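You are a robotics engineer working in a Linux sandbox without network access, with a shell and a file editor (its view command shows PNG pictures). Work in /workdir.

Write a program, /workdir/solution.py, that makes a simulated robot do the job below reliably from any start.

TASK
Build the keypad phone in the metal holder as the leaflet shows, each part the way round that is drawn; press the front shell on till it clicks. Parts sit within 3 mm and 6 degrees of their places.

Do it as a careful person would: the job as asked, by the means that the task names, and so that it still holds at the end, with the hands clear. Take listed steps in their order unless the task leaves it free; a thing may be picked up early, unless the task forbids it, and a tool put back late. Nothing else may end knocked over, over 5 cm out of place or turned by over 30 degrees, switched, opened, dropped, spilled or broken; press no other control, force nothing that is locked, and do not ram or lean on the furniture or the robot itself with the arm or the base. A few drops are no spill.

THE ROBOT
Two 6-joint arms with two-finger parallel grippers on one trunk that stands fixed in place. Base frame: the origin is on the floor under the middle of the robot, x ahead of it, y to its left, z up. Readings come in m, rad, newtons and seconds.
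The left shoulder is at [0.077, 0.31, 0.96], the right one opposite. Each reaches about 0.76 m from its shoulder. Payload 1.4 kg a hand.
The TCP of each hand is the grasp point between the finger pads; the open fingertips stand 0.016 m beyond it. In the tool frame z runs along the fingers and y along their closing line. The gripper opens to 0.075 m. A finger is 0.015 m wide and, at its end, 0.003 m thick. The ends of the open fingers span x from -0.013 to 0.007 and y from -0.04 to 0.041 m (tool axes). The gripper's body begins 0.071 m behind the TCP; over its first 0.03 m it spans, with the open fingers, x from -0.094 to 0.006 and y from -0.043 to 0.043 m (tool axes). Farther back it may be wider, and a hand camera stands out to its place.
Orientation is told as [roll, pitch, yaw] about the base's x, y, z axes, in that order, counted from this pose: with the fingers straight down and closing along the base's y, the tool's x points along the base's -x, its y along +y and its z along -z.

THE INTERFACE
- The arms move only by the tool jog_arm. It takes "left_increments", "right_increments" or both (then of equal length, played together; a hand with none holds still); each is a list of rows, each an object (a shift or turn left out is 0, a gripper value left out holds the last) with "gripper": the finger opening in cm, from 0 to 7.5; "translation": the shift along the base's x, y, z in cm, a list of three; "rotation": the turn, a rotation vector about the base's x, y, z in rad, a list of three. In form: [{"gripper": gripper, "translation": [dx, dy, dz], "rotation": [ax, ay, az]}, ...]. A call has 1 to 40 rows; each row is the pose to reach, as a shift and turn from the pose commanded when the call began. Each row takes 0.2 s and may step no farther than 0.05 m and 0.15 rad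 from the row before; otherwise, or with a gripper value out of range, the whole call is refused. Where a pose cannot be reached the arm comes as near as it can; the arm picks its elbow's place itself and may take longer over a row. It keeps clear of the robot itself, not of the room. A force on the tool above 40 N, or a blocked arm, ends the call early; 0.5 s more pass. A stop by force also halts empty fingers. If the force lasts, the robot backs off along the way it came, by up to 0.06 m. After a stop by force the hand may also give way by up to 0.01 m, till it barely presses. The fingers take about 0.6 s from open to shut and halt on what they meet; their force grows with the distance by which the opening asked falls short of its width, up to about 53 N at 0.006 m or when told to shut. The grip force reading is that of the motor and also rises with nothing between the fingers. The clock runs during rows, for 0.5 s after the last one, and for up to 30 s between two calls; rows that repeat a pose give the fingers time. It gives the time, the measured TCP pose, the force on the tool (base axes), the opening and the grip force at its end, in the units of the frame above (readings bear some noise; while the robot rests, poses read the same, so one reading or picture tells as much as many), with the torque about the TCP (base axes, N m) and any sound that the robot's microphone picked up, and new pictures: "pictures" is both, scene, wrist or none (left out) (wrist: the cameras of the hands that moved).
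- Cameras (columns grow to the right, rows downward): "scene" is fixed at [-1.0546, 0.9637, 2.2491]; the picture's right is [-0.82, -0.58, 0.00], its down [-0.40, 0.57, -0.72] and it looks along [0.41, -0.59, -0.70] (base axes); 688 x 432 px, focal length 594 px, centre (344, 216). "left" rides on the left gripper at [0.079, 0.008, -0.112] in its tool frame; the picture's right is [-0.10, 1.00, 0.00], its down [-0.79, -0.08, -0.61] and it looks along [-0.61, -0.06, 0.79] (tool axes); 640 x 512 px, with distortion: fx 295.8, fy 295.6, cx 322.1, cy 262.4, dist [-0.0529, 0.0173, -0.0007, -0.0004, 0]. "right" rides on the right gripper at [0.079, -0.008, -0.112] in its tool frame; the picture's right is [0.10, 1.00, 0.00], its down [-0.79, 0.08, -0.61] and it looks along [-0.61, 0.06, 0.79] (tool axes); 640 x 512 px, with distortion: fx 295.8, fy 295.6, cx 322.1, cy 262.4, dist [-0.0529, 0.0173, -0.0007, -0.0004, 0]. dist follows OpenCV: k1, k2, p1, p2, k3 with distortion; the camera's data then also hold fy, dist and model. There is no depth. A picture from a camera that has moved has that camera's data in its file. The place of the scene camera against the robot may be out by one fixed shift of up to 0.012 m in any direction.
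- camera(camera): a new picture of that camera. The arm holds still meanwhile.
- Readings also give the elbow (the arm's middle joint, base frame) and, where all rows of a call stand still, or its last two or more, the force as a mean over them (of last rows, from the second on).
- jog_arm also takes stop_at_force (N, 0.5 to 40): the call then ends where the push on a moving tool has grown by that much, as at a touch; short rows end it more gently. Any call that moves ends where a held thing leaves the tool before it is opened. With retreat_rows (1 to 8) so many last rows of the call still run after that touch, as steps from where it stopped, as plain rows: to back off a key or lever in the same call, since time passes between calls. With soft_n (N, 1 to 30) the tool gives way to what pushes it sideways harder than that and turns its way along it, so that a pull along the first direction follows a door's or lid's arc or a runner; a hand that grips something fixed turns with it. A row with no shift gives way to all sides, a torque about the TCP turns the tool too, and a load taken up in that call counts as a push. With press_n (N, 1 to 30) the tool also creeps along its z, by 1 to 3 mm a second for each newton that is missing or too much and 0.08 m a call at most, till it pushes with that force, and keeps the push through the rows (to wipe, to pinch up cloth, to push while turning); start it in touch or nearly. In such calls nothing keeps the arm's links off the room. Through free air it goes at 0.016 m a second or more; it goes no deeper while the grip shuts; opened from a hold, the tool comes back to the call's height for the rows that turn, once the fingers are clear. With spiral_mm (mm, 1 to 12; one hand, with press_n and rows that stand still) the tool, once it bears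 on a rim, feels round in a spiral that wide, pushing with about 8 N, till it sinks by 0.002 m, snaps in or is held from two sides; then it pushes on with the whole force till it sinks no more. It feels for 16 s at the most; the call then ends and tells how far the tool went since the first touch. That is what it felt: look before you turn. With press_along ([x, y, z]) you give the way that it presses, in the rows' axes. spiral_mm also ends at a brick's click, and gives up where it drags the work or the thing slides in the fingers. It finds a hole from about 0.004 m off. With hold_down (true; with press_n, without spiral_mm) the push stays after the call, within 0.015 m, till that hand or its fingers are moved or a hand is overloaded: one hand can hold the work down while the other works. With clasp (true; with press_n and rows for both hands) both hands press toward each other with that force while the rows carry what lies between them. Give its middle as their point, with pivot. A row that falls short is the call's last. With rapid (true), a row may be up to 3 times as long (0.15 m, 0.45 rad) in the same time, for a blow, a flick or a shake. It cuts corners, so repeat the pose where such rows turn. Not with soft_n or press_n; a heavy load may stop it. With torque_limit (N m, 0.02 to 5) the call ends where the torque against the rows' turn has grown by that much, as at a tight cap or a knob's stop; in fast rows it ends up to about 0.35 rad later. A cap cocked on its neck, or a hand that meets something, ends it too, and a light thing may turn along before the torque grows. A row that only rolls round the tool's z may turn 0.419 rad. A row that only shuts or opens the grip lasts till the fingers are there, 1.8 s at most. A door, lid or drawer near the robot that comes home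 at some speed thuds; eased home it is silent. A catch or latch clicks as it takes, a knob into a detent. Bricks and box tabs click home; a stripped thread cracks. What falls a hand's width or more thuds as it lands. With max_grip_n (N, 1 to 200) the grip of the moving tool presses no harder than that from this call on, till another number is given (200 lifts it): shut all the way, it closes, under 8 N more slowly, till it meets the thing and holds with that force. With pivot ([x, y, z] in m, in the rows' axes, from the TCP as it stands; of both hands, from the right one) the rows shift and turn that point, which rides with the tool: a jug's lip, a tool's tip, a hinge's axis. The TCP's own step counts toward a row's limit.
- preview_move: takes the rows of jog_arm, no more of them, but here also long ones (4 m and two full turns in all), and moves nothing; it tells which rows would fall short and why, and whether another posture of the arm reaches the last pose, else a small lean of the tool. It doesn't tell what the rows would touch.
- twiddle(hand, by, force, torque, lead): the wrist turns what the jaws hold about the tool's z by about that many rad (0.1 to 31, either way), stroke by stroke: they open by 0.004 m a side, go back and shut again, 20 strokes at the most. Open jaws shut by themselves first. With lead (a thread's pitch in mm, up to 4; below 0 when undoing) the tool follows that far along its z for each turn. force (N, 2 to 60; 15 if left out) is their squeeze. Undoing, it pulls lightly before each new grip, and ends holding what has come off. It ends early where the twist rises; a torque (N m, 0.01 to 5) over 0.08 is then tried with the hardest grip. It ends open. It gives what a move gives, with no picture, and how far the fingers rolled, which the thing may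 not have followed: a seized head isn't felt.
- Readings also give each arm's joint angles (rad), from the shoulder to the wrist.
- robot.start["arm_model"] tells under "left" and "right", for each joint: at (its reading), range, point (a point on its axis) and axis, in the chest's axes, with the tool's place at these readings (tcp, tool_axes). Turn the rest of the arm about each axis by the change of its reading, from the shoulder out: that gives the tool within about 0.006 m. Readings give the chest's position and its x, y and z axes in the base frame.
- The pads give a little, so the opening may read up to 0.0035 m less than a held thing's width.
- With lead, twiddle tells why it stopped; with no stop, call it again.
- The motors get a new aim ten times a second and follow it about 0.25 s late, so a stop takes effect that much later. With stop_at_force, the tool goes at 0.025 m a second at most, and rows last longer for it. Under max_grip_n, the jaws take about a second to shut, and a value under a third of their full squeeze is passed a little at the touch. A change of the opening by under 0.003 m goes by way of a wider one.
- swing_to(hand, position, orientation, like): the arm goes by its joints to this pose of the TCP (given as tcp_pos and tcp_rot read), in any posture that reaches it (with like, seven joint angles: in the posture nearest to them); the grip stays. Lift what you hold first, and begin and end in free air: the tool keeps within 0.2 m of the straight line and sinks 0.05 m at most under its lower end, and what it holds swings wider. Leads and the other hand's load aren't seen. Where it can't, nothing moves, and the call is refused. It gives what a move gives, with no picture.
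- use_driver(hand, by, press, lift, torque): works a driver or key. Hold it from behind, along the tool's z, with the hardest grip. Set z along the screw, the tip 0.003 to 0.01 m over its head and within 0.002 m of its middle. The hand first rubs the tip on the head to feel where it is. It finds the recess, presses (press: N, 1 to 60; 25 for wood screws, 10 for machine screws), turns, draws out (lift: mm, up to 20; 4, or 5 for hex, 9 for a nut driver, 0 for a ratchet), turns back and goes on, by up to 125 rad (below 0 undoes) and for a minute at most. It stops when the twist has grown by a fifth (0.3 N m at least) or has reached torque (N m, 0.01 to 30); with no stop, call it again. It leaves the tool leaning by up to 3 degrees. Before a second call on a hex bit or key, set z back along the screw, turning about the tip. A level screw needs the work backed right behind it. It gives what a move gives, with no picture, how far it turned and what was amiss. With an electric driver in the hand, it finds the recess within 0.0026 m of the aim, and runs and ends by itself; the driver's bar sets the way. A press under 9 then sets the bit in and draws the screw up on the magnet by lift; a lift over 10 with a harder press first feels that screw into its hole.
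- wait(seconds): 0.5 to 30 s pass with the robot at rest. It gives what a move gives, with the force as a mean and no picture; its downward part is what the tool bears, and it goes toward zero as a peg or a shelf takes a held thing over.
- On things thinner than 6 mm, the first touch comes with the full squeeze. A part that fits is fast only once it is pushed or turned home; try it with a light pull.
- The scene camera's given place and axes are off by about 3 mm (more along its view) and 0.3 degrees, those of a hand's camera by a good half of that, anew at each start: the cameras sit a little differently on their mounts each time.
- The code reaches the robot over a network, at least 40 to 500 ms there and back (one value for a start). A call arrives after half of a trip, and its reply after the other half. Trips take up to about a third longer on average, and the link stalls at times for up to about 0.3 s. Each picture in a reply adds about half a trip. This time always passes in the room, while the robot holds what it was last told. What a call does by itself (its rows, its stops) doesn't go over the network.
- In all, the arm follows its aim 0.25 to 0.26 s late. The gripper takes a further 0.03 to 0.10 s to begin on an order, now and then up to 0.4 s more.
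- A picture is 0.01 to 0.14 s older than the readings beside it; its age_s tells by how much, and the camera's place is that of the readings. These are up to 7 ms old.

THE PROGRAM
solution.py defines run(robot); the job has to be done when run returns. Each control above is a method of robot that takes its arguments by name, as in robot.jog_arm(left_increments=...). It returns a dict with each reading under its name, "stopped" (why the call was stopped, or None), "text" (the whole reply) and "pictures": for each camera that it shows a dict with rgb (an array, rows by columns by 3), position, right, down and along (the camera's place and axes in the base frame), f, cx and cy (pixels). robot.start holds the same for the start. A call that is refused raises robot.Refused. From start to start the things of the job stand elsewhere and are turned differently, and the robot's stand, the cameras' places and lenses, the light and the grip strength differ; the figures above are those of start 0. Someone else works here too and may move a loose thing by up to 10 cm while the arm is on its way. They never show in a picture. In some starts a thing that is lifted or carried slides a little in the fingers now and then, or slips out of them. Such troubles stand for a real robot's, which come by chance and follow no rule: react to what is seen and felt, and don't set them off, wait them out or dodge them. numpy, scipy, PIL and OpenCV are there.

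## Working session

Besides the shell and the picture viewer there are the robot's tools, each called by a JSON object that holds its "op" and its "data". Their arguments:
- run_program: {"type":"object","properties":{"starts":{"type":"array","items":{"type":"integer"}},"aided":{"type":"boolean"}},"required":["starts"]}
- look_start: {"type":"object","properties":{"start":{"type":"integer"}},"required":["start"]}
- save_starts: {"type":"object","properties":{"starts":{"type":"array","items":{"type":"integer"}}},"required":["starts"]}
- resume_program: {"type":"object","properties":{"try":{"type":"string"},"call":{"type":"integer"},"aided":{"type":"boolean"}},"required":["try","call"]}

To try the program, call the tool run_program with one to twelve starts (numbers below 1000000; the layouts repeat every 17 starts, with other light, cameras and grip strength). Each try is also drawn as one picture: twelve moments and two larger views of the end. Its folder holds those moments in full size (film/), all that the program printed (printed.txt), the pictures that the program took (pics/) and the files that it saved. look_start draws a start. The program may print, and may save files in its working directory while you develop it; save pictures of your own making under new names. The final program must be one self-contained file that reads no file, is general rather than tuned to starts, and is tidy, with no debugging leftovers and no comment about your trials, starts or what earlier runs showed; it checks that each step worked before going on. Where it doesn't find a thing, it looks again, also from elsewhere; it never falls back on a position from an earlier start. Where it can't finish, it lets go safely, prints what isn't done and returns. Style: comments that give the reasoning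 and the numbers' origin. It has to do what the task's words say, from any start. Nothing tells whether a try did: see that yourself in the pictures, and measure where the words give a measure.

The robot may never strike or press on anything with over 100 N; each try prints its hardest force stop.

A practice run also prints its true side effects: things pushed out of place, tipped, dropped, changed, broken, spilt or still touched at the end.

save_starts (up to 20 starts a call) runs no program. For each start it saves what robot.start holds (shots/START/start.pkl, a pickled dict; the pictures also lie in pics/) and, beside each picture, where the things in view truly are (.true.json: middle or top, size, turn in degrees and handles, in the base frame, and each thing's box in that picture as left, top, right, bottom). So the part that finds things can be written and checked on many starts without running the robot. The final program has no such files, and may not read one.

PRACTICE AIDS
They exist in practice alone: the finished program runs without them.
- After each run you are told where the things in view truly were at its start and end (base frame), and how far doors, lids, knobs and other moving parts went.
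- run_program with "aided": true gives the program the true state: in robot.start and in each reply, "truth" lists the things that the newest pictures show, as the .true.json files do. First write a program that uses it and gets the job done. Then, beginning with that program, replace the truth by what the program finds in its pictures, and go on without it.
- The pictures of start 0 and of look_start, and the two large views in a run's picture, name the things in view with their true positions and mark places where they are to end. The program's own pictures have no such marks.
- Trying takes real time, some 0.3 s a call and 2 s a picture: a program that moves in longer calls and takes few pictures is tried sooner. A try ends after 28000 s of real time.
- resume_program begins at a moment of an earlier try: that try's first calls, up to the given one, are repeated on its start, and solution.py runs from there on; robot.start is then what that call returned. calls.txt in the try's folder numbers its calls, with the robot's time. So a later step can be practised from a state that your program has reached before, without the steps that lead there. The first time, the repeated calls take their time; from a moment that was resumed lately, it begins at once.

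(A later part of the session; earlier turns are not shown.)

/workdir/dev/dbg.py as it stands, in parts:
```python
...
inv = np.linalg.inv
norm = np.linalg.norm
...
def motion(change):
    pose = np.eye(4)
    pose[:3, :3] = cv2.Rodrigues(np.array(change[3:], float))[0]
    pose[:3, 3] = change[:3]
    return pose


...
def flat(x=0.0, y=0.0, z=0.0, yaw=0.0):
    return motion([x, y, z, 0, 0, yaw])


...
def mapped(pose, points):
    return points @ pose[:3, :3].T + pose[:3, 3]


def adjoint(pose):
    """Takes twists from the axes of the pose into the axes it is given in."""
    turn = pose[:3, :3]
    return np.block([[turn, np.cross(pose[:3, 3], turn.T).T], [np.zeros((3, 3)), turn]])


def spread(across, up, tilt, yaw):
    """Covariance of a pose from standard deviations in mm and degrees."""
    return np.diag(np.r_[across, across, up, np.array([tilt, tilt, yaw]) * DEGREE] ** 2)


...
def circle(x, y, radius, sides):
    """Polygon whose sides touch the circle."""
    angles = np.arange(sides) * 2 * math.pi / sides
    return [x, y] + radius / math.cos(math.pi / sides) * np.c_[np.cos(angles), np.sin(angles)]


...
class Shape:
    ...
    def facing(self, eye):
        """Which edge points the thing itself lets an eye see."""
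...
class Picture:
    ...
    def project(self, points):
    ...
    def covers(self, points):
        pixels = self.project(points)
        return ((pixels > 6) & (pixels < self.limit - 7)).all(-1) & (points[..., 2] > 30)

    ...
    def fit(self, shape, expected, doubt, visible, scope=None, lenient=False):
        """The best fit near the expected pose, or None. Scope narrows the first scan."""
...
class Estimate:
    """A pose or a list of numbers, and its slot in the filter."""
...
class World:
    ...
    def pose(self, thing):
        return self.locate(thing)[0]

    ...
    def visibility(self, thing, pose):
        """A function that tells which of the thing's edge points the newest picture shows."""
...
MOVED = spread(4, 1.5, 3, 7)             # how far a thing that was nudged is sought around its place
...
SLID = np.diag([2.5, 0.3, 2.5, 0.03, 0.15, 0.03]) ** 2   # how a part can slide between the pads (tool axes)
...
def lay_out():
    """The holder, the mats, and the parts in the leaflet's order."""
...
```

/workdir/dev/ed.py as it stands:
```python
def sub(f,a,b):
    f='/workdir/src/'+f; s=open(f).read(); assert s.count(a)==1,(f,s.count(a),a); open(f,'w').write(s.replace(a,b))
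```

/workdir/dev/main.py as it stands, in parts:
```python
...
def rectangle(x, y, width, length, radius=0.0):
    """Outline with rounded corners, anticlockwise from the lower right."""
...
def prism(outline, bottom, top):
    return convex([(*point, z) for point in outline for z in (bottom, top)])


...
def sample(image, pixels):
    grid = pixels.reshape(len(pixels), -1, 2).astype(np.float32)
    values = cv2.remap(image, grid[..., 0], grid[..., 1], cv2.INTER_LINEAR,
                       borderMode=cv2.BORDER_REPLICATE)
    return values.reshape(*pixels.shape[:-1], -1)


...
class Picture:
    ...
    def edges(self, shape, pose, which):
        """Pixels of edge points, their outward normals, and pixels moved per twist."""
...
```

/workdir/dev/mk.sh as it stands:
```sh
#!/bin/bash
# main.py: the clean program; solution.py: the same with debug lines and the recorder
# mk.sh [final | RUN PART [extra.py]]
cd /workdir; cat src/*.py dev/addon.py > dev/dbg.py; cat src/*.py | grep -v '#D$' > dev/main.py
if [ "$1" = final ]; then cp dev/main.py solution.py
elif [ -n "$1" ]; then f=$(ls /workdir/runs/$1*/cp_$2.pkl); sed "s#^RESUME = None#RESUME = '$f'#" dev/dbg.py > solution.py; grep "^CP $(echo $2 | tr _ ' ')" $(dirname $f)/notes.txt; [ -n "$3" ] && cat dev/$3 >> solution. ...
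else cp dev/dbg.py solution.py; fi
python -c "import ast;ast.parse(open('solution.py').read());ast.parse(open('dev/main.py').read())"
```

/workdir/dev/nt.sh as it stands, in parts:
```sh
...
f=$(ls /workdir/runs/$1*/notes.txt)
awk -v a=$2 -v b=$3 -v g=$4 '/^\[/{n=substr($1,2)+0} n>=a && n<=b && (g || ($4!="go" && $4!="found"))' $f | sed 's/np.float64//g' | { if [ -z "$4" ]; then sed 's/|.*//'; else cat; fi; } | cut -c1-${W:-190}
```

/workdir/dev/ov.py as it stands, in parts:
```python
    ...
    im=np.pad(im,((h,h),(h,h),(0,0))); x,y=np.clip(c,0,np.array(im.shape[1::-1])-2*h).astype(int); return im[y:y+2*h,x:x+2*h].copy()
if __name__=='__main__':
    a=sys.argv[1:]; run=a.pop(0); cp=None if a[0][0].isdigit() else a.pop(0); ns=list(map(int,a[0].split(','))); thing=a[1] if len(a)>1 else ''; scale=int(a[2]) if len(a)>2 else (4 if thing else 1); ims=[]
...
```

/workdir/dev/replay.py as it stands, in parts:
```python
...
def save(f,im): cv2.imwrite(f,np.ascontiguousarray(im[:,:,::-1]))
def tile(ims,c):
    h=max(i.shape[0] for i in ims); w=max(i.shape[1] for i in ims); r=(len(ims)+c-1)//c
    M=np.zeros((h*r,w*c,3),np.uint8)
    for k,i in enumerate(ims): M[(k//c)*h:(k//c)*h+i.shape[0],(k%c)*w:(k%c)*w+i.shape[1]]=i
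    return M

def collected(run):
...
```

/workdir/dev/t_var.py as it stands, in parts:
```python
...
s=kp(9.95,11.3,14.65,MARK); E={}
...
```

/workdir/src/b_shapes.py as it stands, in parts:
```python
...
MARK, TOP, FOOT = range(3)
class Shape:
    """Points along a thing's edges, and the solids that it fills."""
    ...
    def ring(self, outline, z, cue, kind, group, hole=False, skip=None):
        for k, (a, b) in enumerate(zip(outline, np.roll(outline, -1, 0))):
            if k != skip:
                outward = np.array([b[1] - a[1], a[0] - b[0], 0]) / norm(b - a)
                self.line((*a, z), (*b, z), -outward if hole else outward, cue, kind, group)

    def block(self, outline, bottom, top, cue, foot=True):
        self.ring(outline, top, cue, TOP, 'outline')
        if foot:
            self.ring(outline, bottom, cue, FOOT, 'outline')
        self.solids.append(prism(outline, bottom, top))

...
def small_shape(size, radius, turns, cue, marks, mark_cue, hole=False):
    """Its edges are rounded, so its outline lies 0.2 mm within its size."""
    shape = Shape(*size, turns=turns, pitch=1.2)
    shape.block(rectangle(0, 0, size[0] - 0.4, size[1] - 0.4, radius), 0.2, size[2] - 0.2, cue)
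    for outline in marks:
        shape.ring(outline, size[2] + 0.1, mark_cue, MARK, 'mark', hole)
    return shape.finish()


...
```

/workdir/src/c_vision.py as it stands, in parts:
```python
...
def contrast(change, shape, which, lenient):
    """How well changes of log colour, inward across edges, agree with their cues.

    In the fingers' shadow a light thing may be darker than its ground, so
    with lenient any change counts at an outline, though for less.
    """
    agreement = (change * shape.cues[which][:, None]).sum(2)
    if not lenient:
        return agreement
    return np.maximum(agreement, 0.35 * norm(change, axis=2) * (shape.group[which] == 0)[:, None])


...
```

View /tmp/a.png

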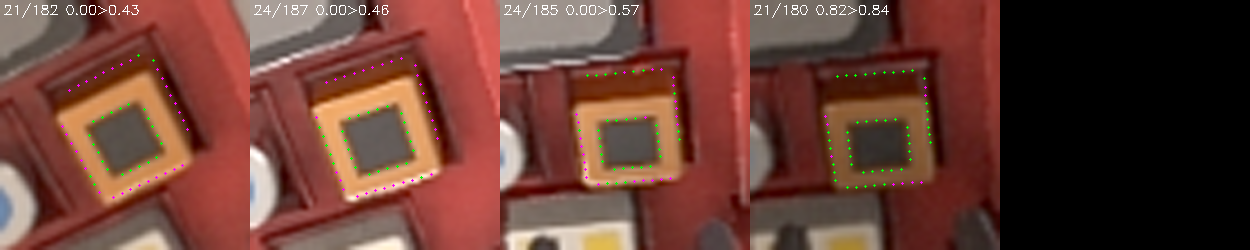

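```bash
cd /workdir; grep -n "^CP" runs/023_start18/notes.txt | tr '\n' ' '; echo; awk '/^CP torch/{f=1} f' runs/023_start18/notes.txt | grep -v " go \| found " | sed 's/np.float64//g; s/|.*//' | cut -c1-130 | head -95
```

```text
22:CP rear shell call 21 137:CP battery call 215 161:CP torch call 236 245:CP loudspeaker call 294 
CP torch call 236
[239 483s l] PLAN torch left lean 20 tip 2.9 width 16.2 gaps (4.5, 1.6) to rear shell 180 yaw -91 cost 3.8 
[242 499s l] hover [0.75 1.55 3.02] 
[243 502s l] down [0.42 0.65 0.75] 
[244 506s l] down [0.18 0.03 0.73] 
[245 509s l] down [0.34 0.02 0.35] 
[247 512s l] shut 15.1 16.2 14.1 
[248 514s l] lifted 15.1 [ 0.07 -0.02  1.59  0.   -0.01 -0.  ] [ 0.02 -0.09  0.17 -0.   -0.   -0.  ] 
[249 521s l] at [-0.36  1.52 14.61] 1.6 [0.19 0.45 0.37] [0.6, 0.2, 0.9] 
[250 525s l] at [ 0.24 -1.1   3.96] 1.13 [0.16 0.44 0.37] [-0.4, -0.5, 1.1] 
[251 527s l] TOUCH [-0.07 -0.1  -0.08 -0.04] [-1.0, 0.8, 2.2] 
[251 527s l] at [-0.74 -1.36  0.01] 1.55 [0.14 0.27 0.14] [-1.0, 0.8, 2.2] 
[252 532s l] at [-0.2  -0.08  9.62] 0.24 [0.13 0.28 0.23] [1.4, -0.4, 0.6] 
[253 535s l] at [-0.03 -0.08  5.96] 0.11 [0.12 0.27 0.23] [-0.2, -0.2, 1.2] 
[254 538s l] sunk 
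[254 538s l] slid [-0.01 -0.91  1.36 -0.19 -0.   -0.  ] 0.6086956521739131 
[254 538s l] at [-0.05 -1.58  1.01] 1.67 [0.29 1.59 1.81] [-1.6, 1.0, 3.2] 
[255 542s l] rubbed 
Trying again: the torch has slid in the fingers.
[256 547s l] at [ 0.3   1.12 13.61] 1.17 [0.22 1.07 1.35] [-7.8, 3.9, 0.3] 
[257 550s l] at [-0.32 -0.27  4.01] 0.44 [0.21 1.03 1.32] [1.2, 0.0, 0.0] 
[258 553s l] TOUCH [1.38 1.43 1.45 1.4 ] [-0.4, -0.1, 3.5] 
[258 553s l] at [-0.42 -1.04  0.03] 1.14 [0.17 0.2  0.15] [-0.4, -0.1, 3.5] 
[264 557s l] PLAN torch left lean 25 tip 2.9 width 16.2 gaps (4.5, 1.6) to rear shell 180 yaw -1 cost 2.7 
[267 569s l] hover [0.3  0.3  6.34] 
[268 572s l] down [0.54 0.04 0.27] 
[270 575s l] shut 15.1 16.2 15.1 
[271 577s l] lifted 15.1 [-0.66  0.01  0.31  0.    0.01  0.  ] [-0.01  0.01  0.02 -0.    0.    0.  ] 
[272 580s l] at [-0.06 -0.52 16.  ] 0.56 [0.16 0.54 0.4 ] [-0.1, 1.0, 1.2] 
[273 584s l] at [ 0.91 -0.46  3.42] 1.04 [0.14 0.53 0.4 ] [-0.3, -0.2, 1.6] 
[274 586s l] TOUCH [ 0.02  0.04 -0.05 -0.07] [-1.3, 1.8, 3.2] 
[274 586s l] at [ 1.01 -0.17  0.03] 1.04 [0.12 0.27 0.14] [-1.3, 1.8, 3.2] 
[275 591s l] at [1.   1.16 7.98] 1.55 [0.12 0.31 0.23] [-2.3, 0.7, 0.9] 
[276 595s l] at [ 0.11 -0.33  3.95] 0.35 [0.11 0.3  0.23] [0.9, -0.8, 0.8] 
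[277 597s l] sunk 
[277 597s l] at [-0.46 -1.01  1.9 ] 1.11 [0.12 0.3  0.23] [-2.7, 1.0, 1.6] 
[278 601s l] rubbed 
[278 601s l] slid [ 0.06 -0.4   0.33 -0.09 -0.01  0.  ] 0 
[278 601s l] at [-0.22 -1.6   0.35] 1.63 [0.3  1.89 1.58] [-5.1, 3.4, 4.3] 
[279 606s l] at [-0.15  2.4  16.84] 2.42 [0.22 1.39 1.25] [-3.0, 1.6, -0.4] 
[280 609s l] at [-0.13 -1.27  3.63] 1.33 [0.19 1.07 1.01] [-0.1, -0.4, 0.9] 
[281 612s l] TOUCH [2.23 1.75 1.76 2.24] [0.5, -0.3, 3.3] 
[281 612s l] at [-0.34 -3.01  0.35] 3.06 [0.16 0.25 0.15] [0.5, -0.3, 3.3] 
[282 616s l] at [-0.8  -1.98 15.05] 2.14 [0.16 0.28 0.26] [-3.6, 2.1, 0.1] 
[283 620s l] slid [ 0.11  2.13  1.24 -0.02 -0.01  0.01] 0 
[283 620s l] at [0.84 3.99 3.05] 4.14 [0.25 1.97 1.46] [-2.2, 0.6, 1.3] 
[284 624s l] at [ 0.59  0.5  12.3 ] 0.81 [0.23 1.7  1.31] [0.7, -0.4, 0.5] 
[285 628s l] at [0.29 1.47 3.16] 1.55 [0.2  1.56 1.23] [-1.0, 1.1, 0.5] 
[286 630s l] TOUCH [1.19 1.07 0.96 1.08] [-1.2, 0.4, 2.5] 
[286 630s l] at [-0.29 -0.5   0.08] 0.62 [0.14 0.28 0.15] [-1.2, 0.4, 2.5] 
[287 635s l] at [0.3  0.36 8.76] 0.47 [0.14 0.32 0.25] [0.8, 0.5, -0.6] 
[288 638s l] at [-0.14  0.51  4.42] 0.53 [0.13 0.31 0.24] [-1.2, 0.3, -0.4] 
[289 641s l] sunk 
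[289 641s l] at [-0.27 -0.64  0.38] 0.7 [0.13 0.3  0.24] [0.2, 1.0, 2.1] 
[294 649s l] SEAT torch [ 0.05 -0.17 -0.13] 0.19 [ 0.03 -0.37 -0.28  0.11] 
CP loudspeaker call 294
[297 649s l] PLAN loudspeaker left lean 15 tip 2.9 width 24.0 gaps (4.5, 4.5) to rear shell 180 yaw -91 cost 1.7 
[300 664s l] hover [0.65 0.05 7.54] 
[301 667s l] down [0.75 0.92 0.47] 
[303 670s l] shut 23.4 24.0 12.4 
[304 671s l] lifted 23.4 [ 1.19  0.04 -0.35 -0.    0.   -0.  ] [-0.06 -0.18  0.15 -0.01  0.   -0.  ] 
[305 679s l] at [ 0.33  0.33 14.76] 0.53 [0.16 0.4  0.39] [0.0, -0.1, 0.6] 
[306 682s l] at [-0.31 -0.52  3.18] 0.61 [0.14 0.39 0.38] [-0.5, -0.6, 0.1] 
[307 685s l] TOUCH [-0.73 -0.68 -0.7  -0.75] [-0.6, 0.3, 2.9] 
[307 685s l] at [-0.49 -0.1  -0.08] 0.51 [0.12 0.21 0.14] [-0.6, 0.3, 2.9] 
[308 689s l] at [ 0.27 -0.77  9.82] 0.89 [0.12 0.22 0.21] [-0.1, 0.2, 0.7] 
[309 693s l] at [-0.63  0.2   4.99] 0.67 [0.11 0.22 0.21] [-1.7, 0.4, -0.8] 
[310 696s l] at [-0.09  1.23  2.42] 1.27 [0.11 0.22 0.2 ] [2.3, -0.1, 0.1] 
[311 700s l] at [-0.22 -0.4   5.52] 0.49 [0.1  0.21 0.2 ] [-0.7, 0.4, -0.3] 
[312 703s l] sunk 
[312 703s l] at [ 0.04  0.37 -0.04] 0.4 [0.11 0.22 0.2 ] [2.3, -0.4, 3.1] 
[317 712s l] SEAT loudspeaker [0.52 1.04 0.22] 1.41 [ 0.03  0.63  0.41 -0.19] 
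Trying again: the loudspeaker is not down in its seat.
[320 712s l] PLAN loudspeaker left lean 15 tip 3.6 width 24.0 gaps (4.5, 4.5) to rear shell 180 yaw 1 cost 1.6 
Trying again: the loudspeaker is not where it was.
[390 892s r] PLAN loudspeaker right lean 40 tip 2.9 width 24.0 gaps (4.5, 4.5) to rear shell 0 yaw 94 cost 3.4 
Trying again: the loudspeaker is not where it was.
[417 959s r] PLAN loudspeaker right lean 40 tip 2.9 width 24.0 gaps (4.5, 4.5) to rear shell 180 yaw -85 cost 3.5 
Trying again: the loudspeaker is not where it was.
[424 979s r] PLAN loudspeaker right lean 35 tip 2.9 width 24.0 gaps (4.5, 4.5) to rear shell 0 yaw 94 cost 3.6 
Trying again: the loudspeaker is not where it was.
[451 1045s r] PLAN loudspeaker right lean 35 tip 2.9 width 24.0 gaps (4.5, 4.5) to rear shell 180 yaw -86 cost 3.7 
Trying again: the loudspeaker is not where it was.
[476 1105s r] PLAN loudspeaker right lean 40 tip 3.6 width 24.0 gaps (4.5, 4.5) to rear shell 0 yaw 94 cost 3.8 
Trying again: the loudspeaker is not where it was.
Giving up: too many setbacks. Not done: fitting the loudspeaker, fitting the motor, fitting the rear camera, fitting the main boar
```

```bash
cd /workdir; awk '/^CP earpiece/{f=1} f' runs/023_start23/notes.txt | grep -v " go " | sed 's/np.float64//g; s/|.*earp/| earp/; s/| hold.*//' | cut -c1-150 | head -30
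```

```text
CP earpiece call 168
[171 476s l] PLAN earpiece left lean 25 tip 1.9 width 14.0 gaps (4.5, 2.5) to main board 180 yaw -7 cost 3.1 | earpie:1.00/1
[174 489s l] hover [0.12 0.47 7.08] | earpie:0.81/0
[175 492s l] down [0.49 0.11 0.39] | earpie:0.77/0
[177 495s l] shut 13.4 14.0 10.1 | earpie:0.77/0
[178 497s l] lifted 13.4 [-0.32 -0.01  1.15  0.    0.06 -0.  ] [ 0.04 -0.53  0.43 -0.01 -0.   -0.  ] | earpie:0.78/1
[179 502s l] slid [ 0.11  4.4   1.43  0.24 -0.    0.  ] 0.3684210526315789 | earpie:0.69/4
[179 502s l] at [-1.5   4.81 17.61] 5.2 [0.32 2.49 0.97] [0.0, -0.2, 1.1] | earpie:0.69/4
[180 507s l] slid [ 0.06  2.16  1.79  0.16 -0.   -0.  ] 0 | earpie:0.71/1
[180 507s l] at [-0.77 -1.28  2.62] 1.57 [0.3  3.04 1.48] [0.0, 0.4, 0.3] | earpie:0.71/1
[181 510s l] TOUCH [0.99 0.36 0.56 1.18] [-1.8, 2.0, 3.1] | earpie:0.69/0
[181 510s l] at [-2.11 -3.95  0.59] 4.59 [0.19 0.45 0.15] [-1.8, 2.0, 3.1] | earpie:0.69/0
[182 514s l] at [ 0.48 -0.36  8.46] 0.66 [0.16 0.44 0.2 ] [1.4, -1.2, 1.2] | earpie:0.75/5
[183 517s l] at [-0.71 -0.09  3.42] 0.72 [0.15 0.42 0.2 ] [0.6, 0.6, -0.3] | earpie:0.67/0
[184 521s l] at [-0.15  0.3   4.24] 0.35 [0.14 0.4  0.2 ] [0.3, 0.6, 0.4] | earpie:0.69/0
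[185 523s l] sunk | earpie:0.69/0
[185 523s l] at [-0.37  0.    1.48] 0.38 [0.14 0.39 0.2 ] [-1.5, 0.7, 3.9] | earpie:0.72/1
[186 528s l] rubbed | earpie:0.72/1
[186 528s l] at [-0.37 -0.02  1.39] 0.4 [0.13 0.38 0.2 ] [-0.7, 1.4, 7.0] | earpie:0.60/1
[187 531s l] at [ 0.09 -0.56  4.05] 0.58 [0.13 0.37 0.2 ] [0.8, -0.5, 0.1] | earpie:0.68/1
[188 534s l] sunk | earpie:0.68/1
[188 534s l] at [ 0.04 -0.35  1.91] 0.38 [0.13 0.36 0.2 ] [-1.3, 0.4, 4.4] | earpie:0.44/7
[189 538s l] rubbed | earpie:0.44/7
[189 538s l] at [-0.58 -1.35  1.72] 1.53 [0.13 0.35 0.2 ] [-1.1, -0.1, 4.1] | earpie:0.51/2
[190 542s l] at [-0.27 -0.38  3.6 ] 0.48 [0.12 0.35 0.2 ] [0.6, 0.3, 1.0] | earpie:0.80/3
[191 544s l] sunk | earpie:0.80/3
[191 544s l] at [-0.25  0.07  1.45] 0.27 [0.13 0.34 0.2 ] [-1.4, 0.7, 5.0] | earpie:0.68/1
[192 548s l] rubbed | earpie:0.68/1
[192 548s l] at [-0.32  0.16  1.4 ] 0.36 [0.13 0.34 0.2 ] [-0.7, 0.9, 6.0] | earpie:0.70/1
[193 552s l] at [ 0.62 -1.21  3.07] 1.39 [0.12 0.33 0.2 ] [0.5, 0.3, 0.4] | earpie:0.78/1
```

```bash
cd /workdir/dev; O=/tmp/e.png ALL=1 N=10 S=250 Z=.9 python t_held.py "earpiece" 023_start23 | tail -1;  O=/tmp/t.png ALL=1 N=10 S=250 Z=.8 python t_held.py "torch" 023_start18 023_start21 023_start24| tail -1; O=/tmp/s.png ALL=1 N=10 S=250 Z=.7 python t_held.py "loudspeaker" 023_start18 023_start21 023_start24| tail -1; python -c "
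import cv2,numpy as np
I=[cv2.imread(f'/tmp/{k}.png') for k in 'ets']; cv2.imwrite('/tmp/a.png',np.vstack(I))"
```

```text
earpiece 40 share min/10%/median [0.27 0.33 0.61] found [13. 15. 23.]
torch 119 share min/10%/median [0.   0.57 0.81] found [ 0.   7.8 35. ]
loudspeaker 120 share min/10%/median [0.26 0.52 0.83] found [ 7.  25.3 68. ]
```

View /tmp/a.png

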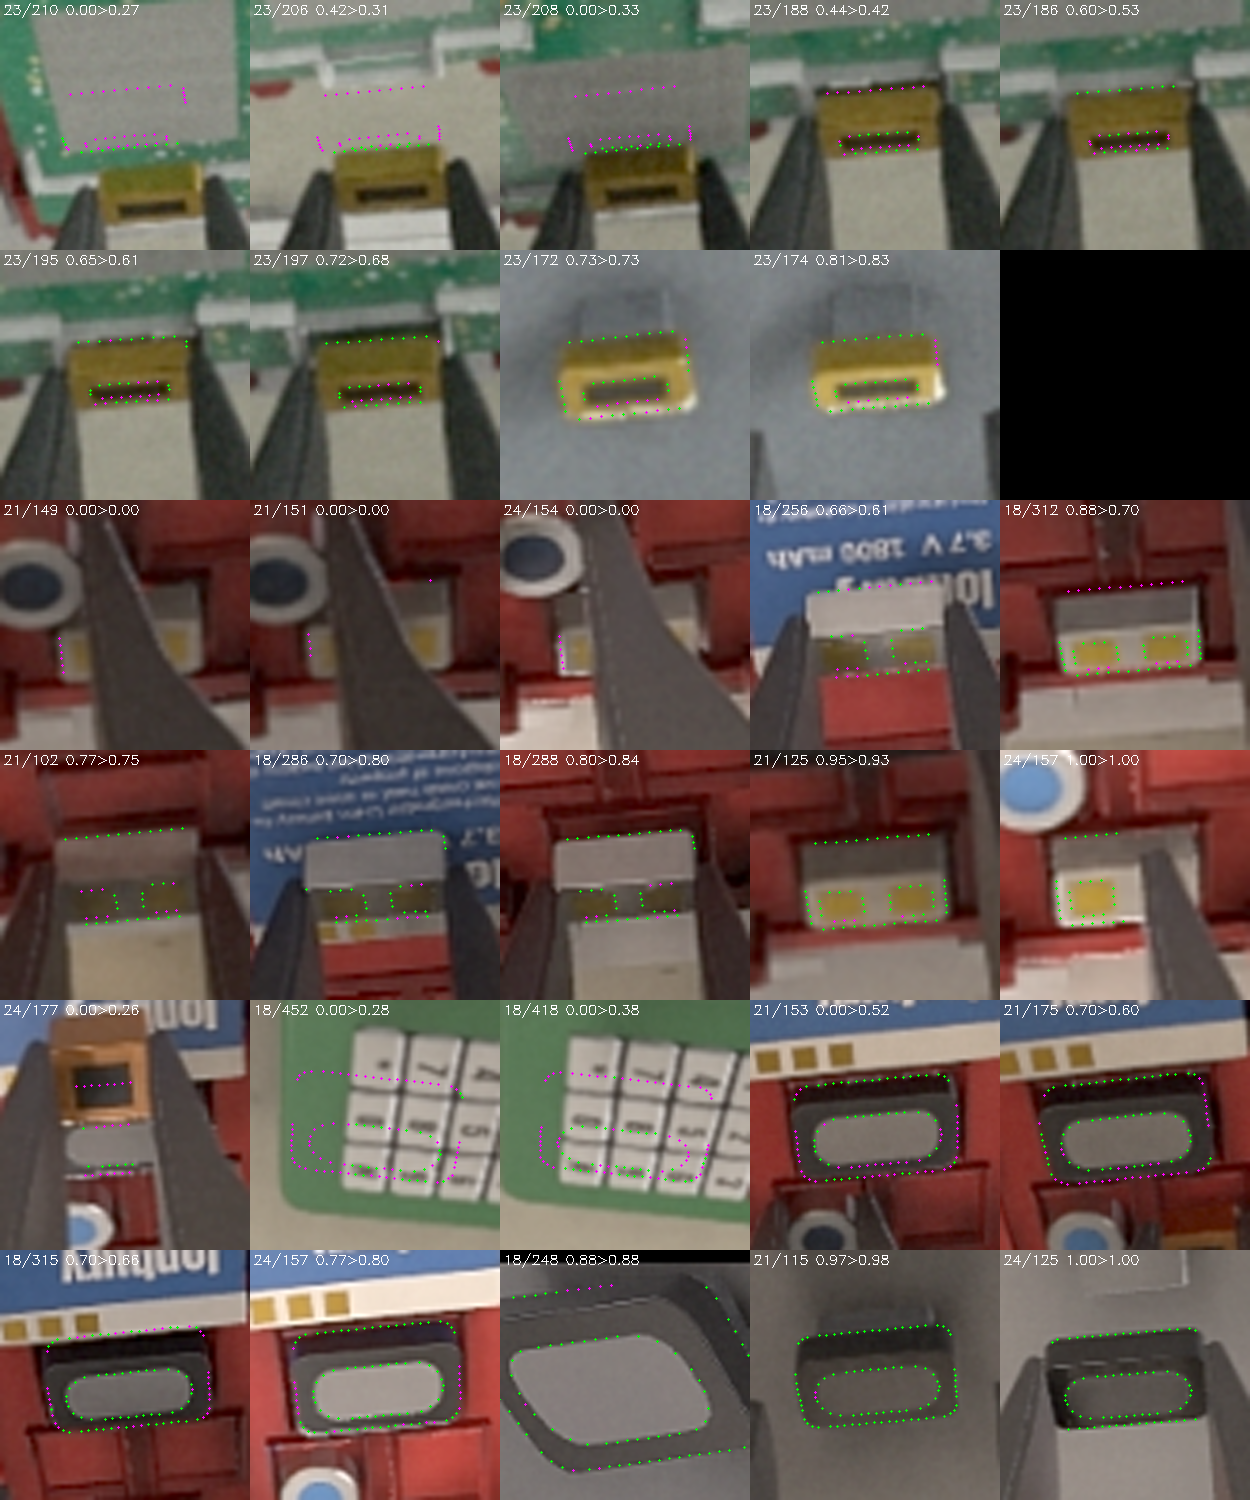

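```bash
cd /workdir/dev; ls /tmp/col_* ../runs/*/col.pkl 2>/dev/null | tr '\n' ' '; cat > t_small.py <<'E'
"""t_small.py PART[,PART] RUN.. : share at the logged pose, and whether a fit with leeway returns to it"""
import sys,os; from replay import *; from dbg import *
import dbg
holder,mats,parts=lay_out(); T={t.name:t for t in [holder]+mats+parts}
S=int(os.environ.get('S',200)); N=int(os.environ.get('N',6)); rng=np.random.default_rng(0); ims=[]
class FakeArm:
    def __init__(s,o): s.o=o; s.opening=o['opening']; s.mount=Estimate(o['mount'],None)
    def camera(s): return s.o['cam'],None
def world_of(o):
    w=World.__new__(World); w.arm=FakeArm(o); w.picture=Picture(dict(o['data'],rgb=cv2.imread(o['file'])[:,:,::-1])); w.things=list(T.values())
    for t in w.things: t.known=t.name in o['things']
    w.pose=lambda t:o['things'][t.name][0]
    return w
def tile_of(w,s,q,f,vis,label):
    pic=w.picture; u=pic.project(q[:3,3][None]+q[:3,2]*3)[0].round().astype(int); h=int(max(11,norm(s.size[:2])*.7)*296/norm(q[:3,3]))+1; k=S/(2*h)
    im=np.pad(pic.rgb,((h,h),(h,h),(0,0)))[u[1]:u[1]+2*h,u[0]:u[0]+2*h]; im=cv2.resize(np.clip(255*(im/255)**.7,0,255).astype(np.uint8),(S,S),interpolation=cv2.INTER_CUBIC)
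    for i in vis(q):
        v=np.round((pic.project(mapped(q,s.points[i:i+1]))[0]-u+h+.5)*k-.5).astype(int); cv2.circle(im,tuple(v.tolist()),1,(0,255,0) if f and i in f.found else (255,0,255),-1)
    cv2.putText(im,label,(3,14),0,.45,(255,255,255),1); return im
if __name__=='__main__':
  views=[(run,o) for run in sys.argv[2:] for o in collected(run)]
  for name in sys.argv[1].split(','):
    part=T[name]; s=part.shape; R={}; tiles=[]
    for run,o in views:
        if name not in o['things']: continue
        p,held,inst,sh=o['things'][name]; q=inv(o['cam'])@p
        if norm(q[:3,3])>200 or (inst and not sh) or (name,run[-11:]) in () : continue
        bad=dict(x.split(':') for x in os.environ.get('BAD','earpiece023_start23:179 torch023_start18:254 loudspeaker023_start18:322').split())
        if o['n']>=int(bad.get(name+run,9999)): continue
        w=world_of(o); pic=w.picture
        if not pic.covers(mapped(q,s.points)).all(): continue
        vis=w.visibility(part,q)
        if len(vis(q))<.5*s.facing(inv(q)[:3,3]).sum(): continue
        kind='held' if held else 'phone' if norm((p-o['things']['holder'][0])[:2,3])<60 else 'loose'
        f=pic.fit(s,q,spread(.4,.4,1,1),vis,lenient=held); share=f.share if f else 0
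        if f: q=f.pose
        if held:
            tool=inv(o['mount']); A=adjoint(inv(inv(tool)@q)); L=A@SLID@A.T
        else: L=MOVED
        L=L+spread(.3,.3,.5,.5); errs=[]
        for k in range(2):
            e=q@motion(np.linalg.cholesky(L)@rng.normal(size=6)*k); g=pic.fit(s,e,L,w.visibility(part,e),lenient=held)
            d=min(norm(pic.project(mapped(g.pose@flat(yaw=math.tau*j/s.turns),s.points))-pic.project(mapped(q,s.points)),axis=1).mean() for j in range(s.turns)) if g else 9
            errs+=[d,g.share if g else 0]
        R.setdefault(kind,[]).append([share]+errs); tiles.append((share,tile_of(w,s,q,f,vis,f'{run[-2:]}/{o["n"]} {share:.2f} {errs[0]:.1f}')))
    for kind,r in R.items():
        r=np.array(r); print(f'{name:12s}{kind:6s}{len(r):4d} share',np.percentile(r[:,0],[0,5,25,50]),'false slides',((r[:,1]>1.2)&(r[:,2]>r[:,0]+.1)).sum(),'| perturbed: back',(r[:,3]<1.2).mean().round(2),'wrong&high',((r[:,3]>1.2)&(r[:,4]>.68)).sum())
    tiles.sort(key=lambda t:t[0]); ims+=[tiles[int(i)][1] for i in (np.linspace(0,1,N)**3*(len(tiles)-1)*.6).round()+np.arange(N)]
  save('/tmp/a.png',tile(ims,N))
E
time python t_small.py "torch,loudspeaker,motor,rear camera,earpiece" 023_start18 023_start21 023_start23 023_start24
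```

```text
../runs/021_start16/col.pkl ../runs/021_start20/col.pkl ../runs/022_start20/col.pkl ../runs/023_start18/col.pkl ../runs/023_start21/col.pkl ../runs/023_start23/col.pkl ../runs/023_start24/col.pkl /tmp/col_015_start19.pkl /tmp/col_015_start63.pkl /tmp/col_018_start18.pkl /tmp/col_018_start21.pkl /tmp/col_020_start16.pkl torch       loose   24 share [0.84 0.85 0.93 0.96] false slides 0 | perturbed: back 1.0 wrong&high 0
torch       held    29 share [0.48 0.6  0.71 0.75] false slides 0 | perturbed: back 0.97 wrong&high 0
torch       phone   34 share [0.74 0.81 0.92 0.98] false slides 0 | perturbed: back 1.0 wrong&high 0
loudspeaker loose   46 share [0.83 0.88 0.98 0.99] false slides 0 | perturbed: back 1.0 wrong&high 0
loudspeaker held    33 share [0.75 0.77 0.89 0.96] false slides 0 | perturbed: back 0.94 wrong&high 0
loudspeaker phone   35 share [0.51 0.55 0.68 0.75] false slides 0 | perturbed: back 0.49 wrong&high 4
motor       loose   33 share [0.7  0.76 0.84 0.91] false slides 0 | perturbed: back 0.67 wrong&high 11
motor       held    27 share [0.83 0.83 0.9  0.93] false slides 0 | perturbed: back 1.0 wrong&high 0
motor       phone   31 share [0.68 0.73 0.8  0.93] false slides 0 | perturbed: back 0.84 wrong&high 5
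rear camera loose   63 share [0.8  0.82 0.89 0.95] false slides 0 | perturbed: back 1.0 wrong&high 0
rear camera held    26 share [0.62 0.83 0.91 0.94] false slides 1 | perturbed: back 0.62 wrong&high 8
rear camera phone    6 share [0.58 0.59 0.64 0.71] false slides 0 | perturbed: back 1.0 wrong&high 0
earpiece    loose    6 share [0.67 0.67 0.7  0.74] false slides 0 | perturbed: back 1.0 wrong&high 0
earpiece    held     1 share [0.78 0.78 0.78 0.78] false slides 0 | perturbed: back 1.0 wrong&high 0Traceback (most recent call last):
  File "/workdir/dev/t_small.py", line 48, in <module>
    tiles.sort(key=lambda t:t[0]); ims+=[tiles[int(i)][1] for i in (np.linspace(0,1,N)**3*(len(tiles)-1)*.6).round()+np.arange(N)]
                                         ~~~~~^^^^^^^^
IndexError: list index out of range

real	0m30.583s
user	0m30.468s
sys	0m0.572s
```

```bash
cd /workdir/dev; python - <<'E'
from ed import sub
sub('../dev/t_small.py',"tiles[int(i)][1]","tiles[min(int(i),len(tiles)-1)][1]")
sub('../dev/t_small.py',"for j in range(s.turns)) if g","for j in (range(s.turns) if name!='motor' else np.arange(0,4,.03))) if g")
sub('b_shapes.py','''    shape = Shape(*size, turns=turns, pitch=1.2)
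    shape.block(rectangle(0, 0, size[0] - 0.4, size[1] - 0.4, radius), 0.2, size[2] - 0.2, cue)
''','''    shape = Shape(*size, turns=turns, pitch=1.2)
    outline = rectangle(0, 0, size[0] - 0.4, size[1] - 0.4, radius)
    shape.ring(outline, size[2] - 0.2, cue, MARK, 'outline')     # it shows against a wall too
    shape.ring(outline, 0.2, cue, FOOT, 'outline')
    shape.solids = [prism(outline, 0.2, size[2] - 0.2)]
''')
sub('c_vision.py','''    if not lenient:
        return agreement''','''    if not (lenient or norm(shape.size) < 30):
        return agreement''')
E
bash mk.sh; R="023_start18 023_start21 023_start23 023_start24 015_start19 015_start63 018_start21"; time python t_small.py "torch,loudspeaker,motor,rear camera,earpiece" $R
```

```text
torch       loose   59 share [0.81 0.83 0.86 0.9 ] false slides 0 | perturbed: back 1.0 wrong&high 0
torch       held    77 share [0.53 0.66 0.73 0.78] false slides 1 | perturbed: back 0.97 wrong&high 1
torch       phone   66 share [0.82 0.85 0.92 0.95] false slides 0 | perturbed: back 0.98 wrong&high 0Traceback (most recent call last):
  File "/workdir/dev/t_small.py", line 34, in <module>
    kind='held' if held else 'phone' if norm((p-o['things']['holder'][0])[:2,3])<60 else 'loose'
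                                                ~~~~~~~~~~~^^^^^^^^^^
KeyError: 'holder'

real	0m29.165s
user	0m28.622s
sys	0m0.946s
```

View /tmp/a.png

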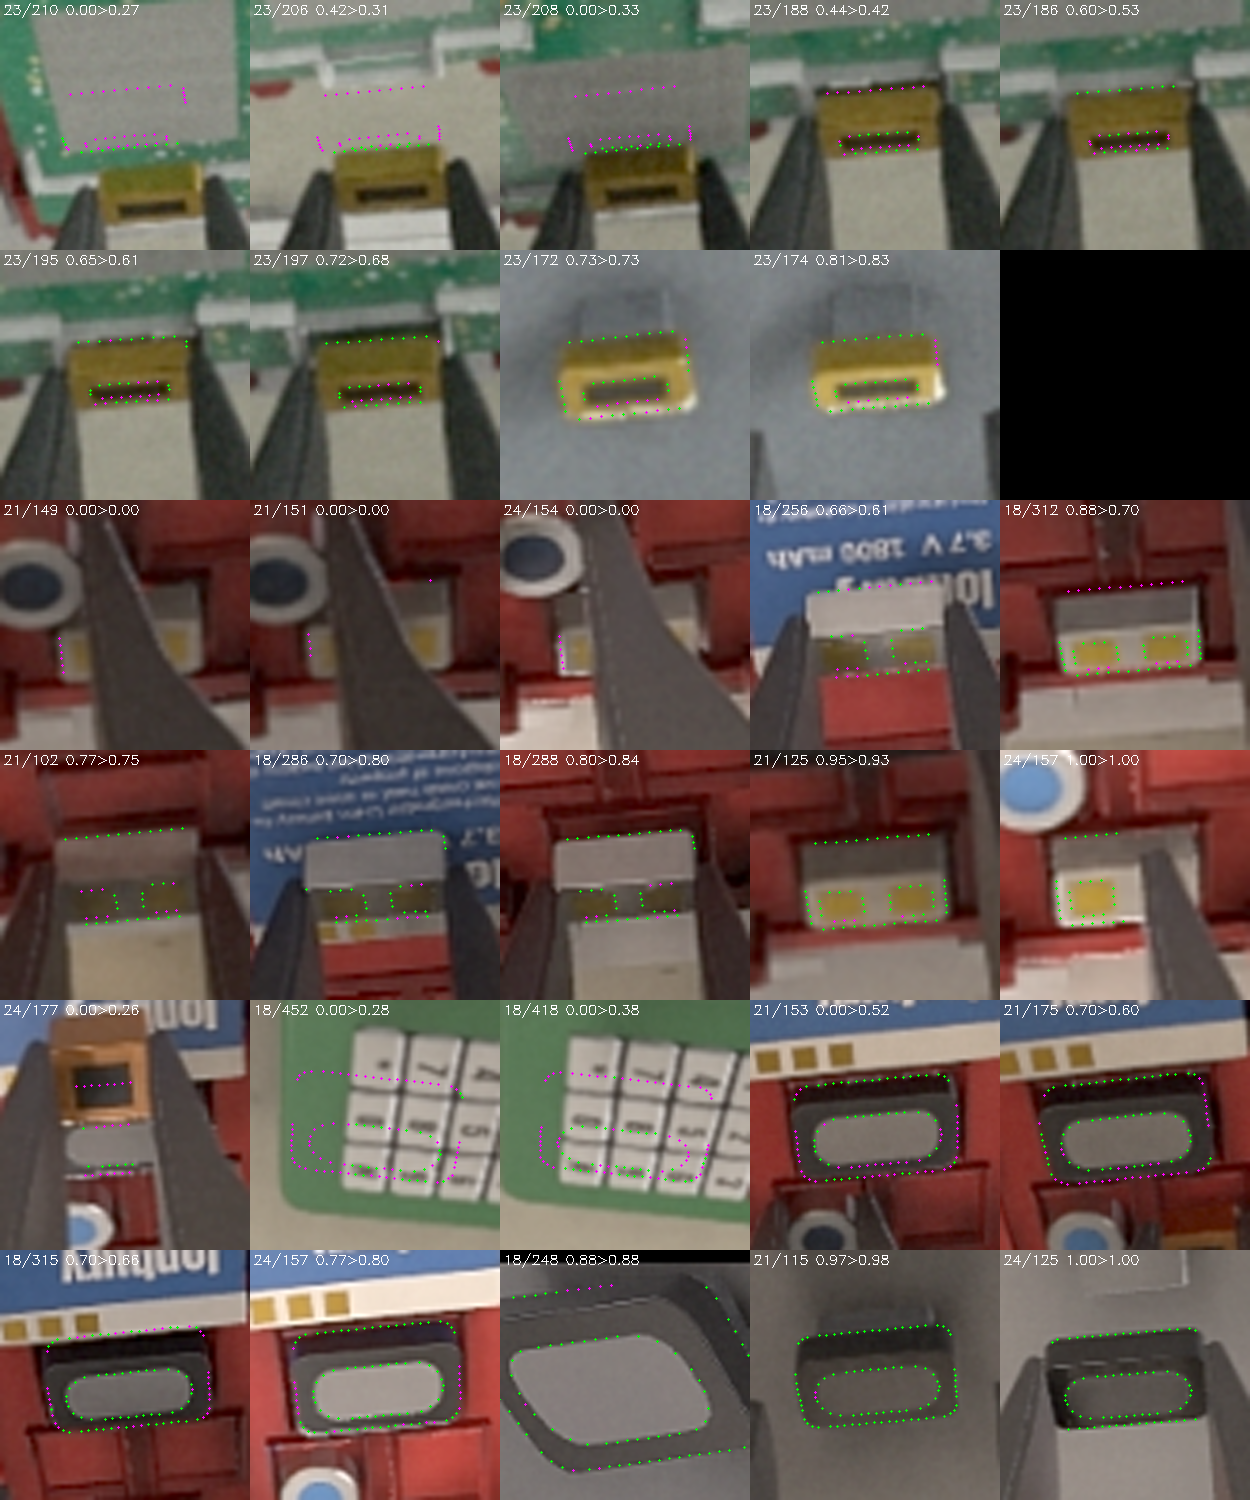

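```bash
cd /workdir/dev; rm -f /tmp/a.png; python - <<'E'
from ed import sub
sub('../dev/t_small.py',"if name not in o['things']: continue","if name not in o['things'] or 'holder' not in o['things']: continue")
E
R="023_start18 023_start21 023_start23 023_start24 015_start19 015_start63 018_start21"; time python t_small.py "torch,loudspeaker,motor,rear camera,earpiece" $R
```

```text
torch       loose   59 share [0.81 0.83 0.86 0.9 ] false slides 0 | perturbed: back 1.0 wrong&high 0
torch       held    77 share [0.53 0.66 0.73 0.78] false slides 1 | perturbed: back 0.97 wrong&high 1
torch       phone   66 share [0.82 0.85 0.92 0.95] false slides 0 | perturbed: back 0.98 wrong&high 0
loudspeaker loose   74 share [0.72 0.77 0.9  0.95] false slides 0 | perturbed: back 1.0 wrong&high 0
loudspeaker held    50 share [0.76 0.78 0.87 0.9 ] false slides 0 | perturbed: back 1.0 wrong&high 0
loudspeaker phone   72 share [0.61 0.65 0.75 0.79] false slides 0 | perturbed: back 0.92 wrong&high 1
motor       loose   89 share [0.7  0.8  0.86 0.93] false slides 0 | perturbed: back 1.0 wrong&high 0
motor       held    63 share [0.13 0.2  0.85 0.93] false slides 5 | perturbed: back 0.84 wrong&high 5
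motor       phone   48 share [0.45 0.61 0.77 0.88] false slides 0 | perturbed: back 1.0 wrong&high 0
rear camera loose  153 share [0.8  0.84 0.91 0.93] false slides 0 | perturbed: back 0.99 wrong&high 1
rear camera held    39 share [0.69 0.8  0.88 0.93] false slides 0 | perturbed: back 0.82 wrong&high 4
rear camera phone   10 share [0.7  0.74 0.9  0.95] false slides 0 | perturbed: back 1.0 wrong&high 0
earpiece    loose   16 share [0.6  0.64 0.79 0.83] false slides 0 | perturbed: back 0.88 wrong&high 0
earpiece    held    22 share [0.41 0.46 0.57 0.65] false slides 0 | perturbed: back 0.59 wrong&high 4
earpiece    phone    3 share [0.75 0.75 0.75 0.76] false slides 0 | perturbed: back 0.33 wrong&high 1
real	1m14.280s
user	1m14.058s
sys	0m1.531s
```

View /tmp/a.png

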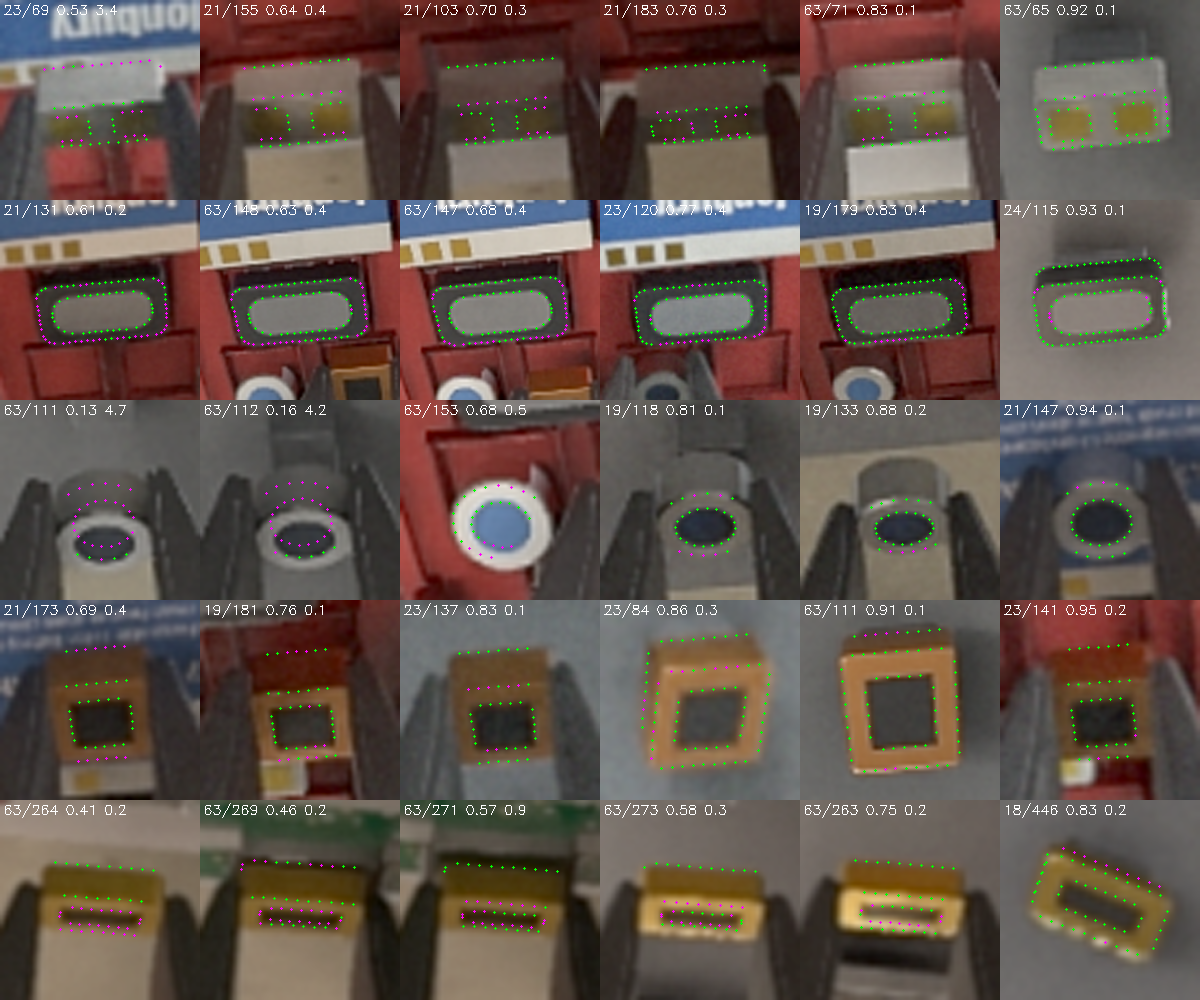

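```bash
cd /workdir/dev; cat > t_cue.py <<'E'
from t_small import *
views=[(run,o) for run in sys.argv[2:] for o in collected(run)]
for name in sys.argv[1].split(','):
    part=T[name]; s=part.shape; D=[]
    for run,o in views:
        if name not in o['things'] or 'holder' not in o['things']: continue
        p,held,inst,sh=o['things'][name]; q=inv(o['cam'])@p
        if norm(q[:3,3])>260 or not sh: continue
        if o['n']>=int(dict(x.split(':') for x in 'earpiece023_start23:179 torch023_start18:254 loudspeaker023_start18:322 motor015_start63:100'.split()).get(name+run,9999)): continue
        w=world_of(o); pic=w.picture; vis=w.visibility(part,q); f=pic.fit(s,q,spread(.4,.4,1,1),vis,lenient=held)
        if not f: continue
        k=f.shown[s.group[f.shown]==1]
        if len(k)<10: continue
        px,nm,_=pic.edges(s,f.pose,k); d=(sample(pic.log,px-1.2*nm)-sample(pic.log,px+1.2*nm)); D.append(np.r_[np.median(d,0),held])
    D=np.array(D); cue=s.cues[s.group==1][0]; X=D[:,:3]
    print(name,len(D),'cue',cue,'agree',np.percentile(X@cue,[0,5,50]),'mean',X.mean(0),'held',X[D[:,3]>0].mean(0))
    best=max(((np.percentile(X@c,3),c) for c in (v/norm(v)*1.2 for v in rng.normal(size=(4000,3)))),key=lambda t:t[0]); print('   best',best[1],np.percentile(X@best[1],[0,5,50]))
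    print('   ',X[np.argsort(X@cue)[:4]].round(2).tolist())
E
R="023_start18 023_start21 023_start23 023_start24 015_start19 015_start63 018_start21"; python t_cue.py "torch,loudspeaker,motor,rear camera,earpiece" $R
```

```text
torch 323 cue [ 0.5  0.5 -1. ] agree [0.15 0.22 0.45] mean [-0.02 -0.1  -0.5 ] held [-0.08 -0.14 -0.43]
   best [ 0.11 -0.2  -1.18] [0.25 0.35 0.6 ]
    [[-0.07000000029802322, -0.07999999821186066, -0.2199999988079071], [-0.019999999552965164, -0.05999999865889549, -0.20000000298023224], [-0.05999999865889549, -0.10000000149011612, -0.23999999463558197], [-0.10999999940395355, -0.11999999731779099, -0.28999999165534973]]
loudspeaker 292 cue [0.33 0.33 0.33] agree [0.15 0.2  0.54] mean [0.51 0.53 0.54] held [0.31 0.33 0.33]
   best [0.66 0.68 0.74] [0.31 0.41 1.14]
    [[0.12999999523162842, 0.1599999964237213, 0.1599999964237213], [0.15000000596046448, 0.17000000178813934, 0.15000000596046448], [0.1599999964237213, 0.15000000596046448, 0.17000000178813934], [0.15000000596046448, 0.1599999964237213, 0.18000000715255737]]
motor 222 cue [-1.  -0.4  0.7] agree [0.46 0.59 0.71] mean [-0.69 -0.5  -0.28] held [-0.86 -0.81 -0.7 ]
   best [-1.05 -0.27  0.52] [0.44 0.57 0.72]
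    [[-0.3400000035762787, -0.12999999523162842, 0.09000000357627869], [-0.36000001430511475, -0.1899999976158142, 0.05000000074505806], [-0.4300000071525574, -0.27000001072883606, -0.07000000029802322], [-0.28999999165534973, 0.009999999776482582, 0.30000001192092896]]
rear camera 297 cue [ 0.5  0.5 -1. ] agree [0.09 0.22 0.28] mean [0.78 0.64 0.43] held [0.79 0.65 0.46]
   best [0.86 0.7  0.45] [0.94 1.04 1.33]
    [[0.6600000262260437, 0.5899999737739563, 0.5299999713897705], [0.5400000214576721, 0.47999998927116394, 0.38999998569488525], [0.5799999833106995, 0.47999998927116394, 0.4000000059604645], [0.5799999833106995, 0.47999998927116394, 0.4000000059604645]]
earpiece 63 cue [ 0.5  0.5 -1. ] agree [-0.14 -0.08  0.15] mean [0.6  0.59 0.46] held [0.78 0.77 0.69]
   best [-0.58  0.97 -0.41] [-0.05 -0.01  0.03]
    [[0.5299999713897705, 0.6200000047683716, 0.7200000286102295], [0.6100000143051147, 0.6200000047683716, 0.7099999785423279], [-0.07000000029802322, -0.05000000074505806, 0.029999999329447746], [0.10999999940395355, 0.14000000059604645, 0.20000000298023224]]
```

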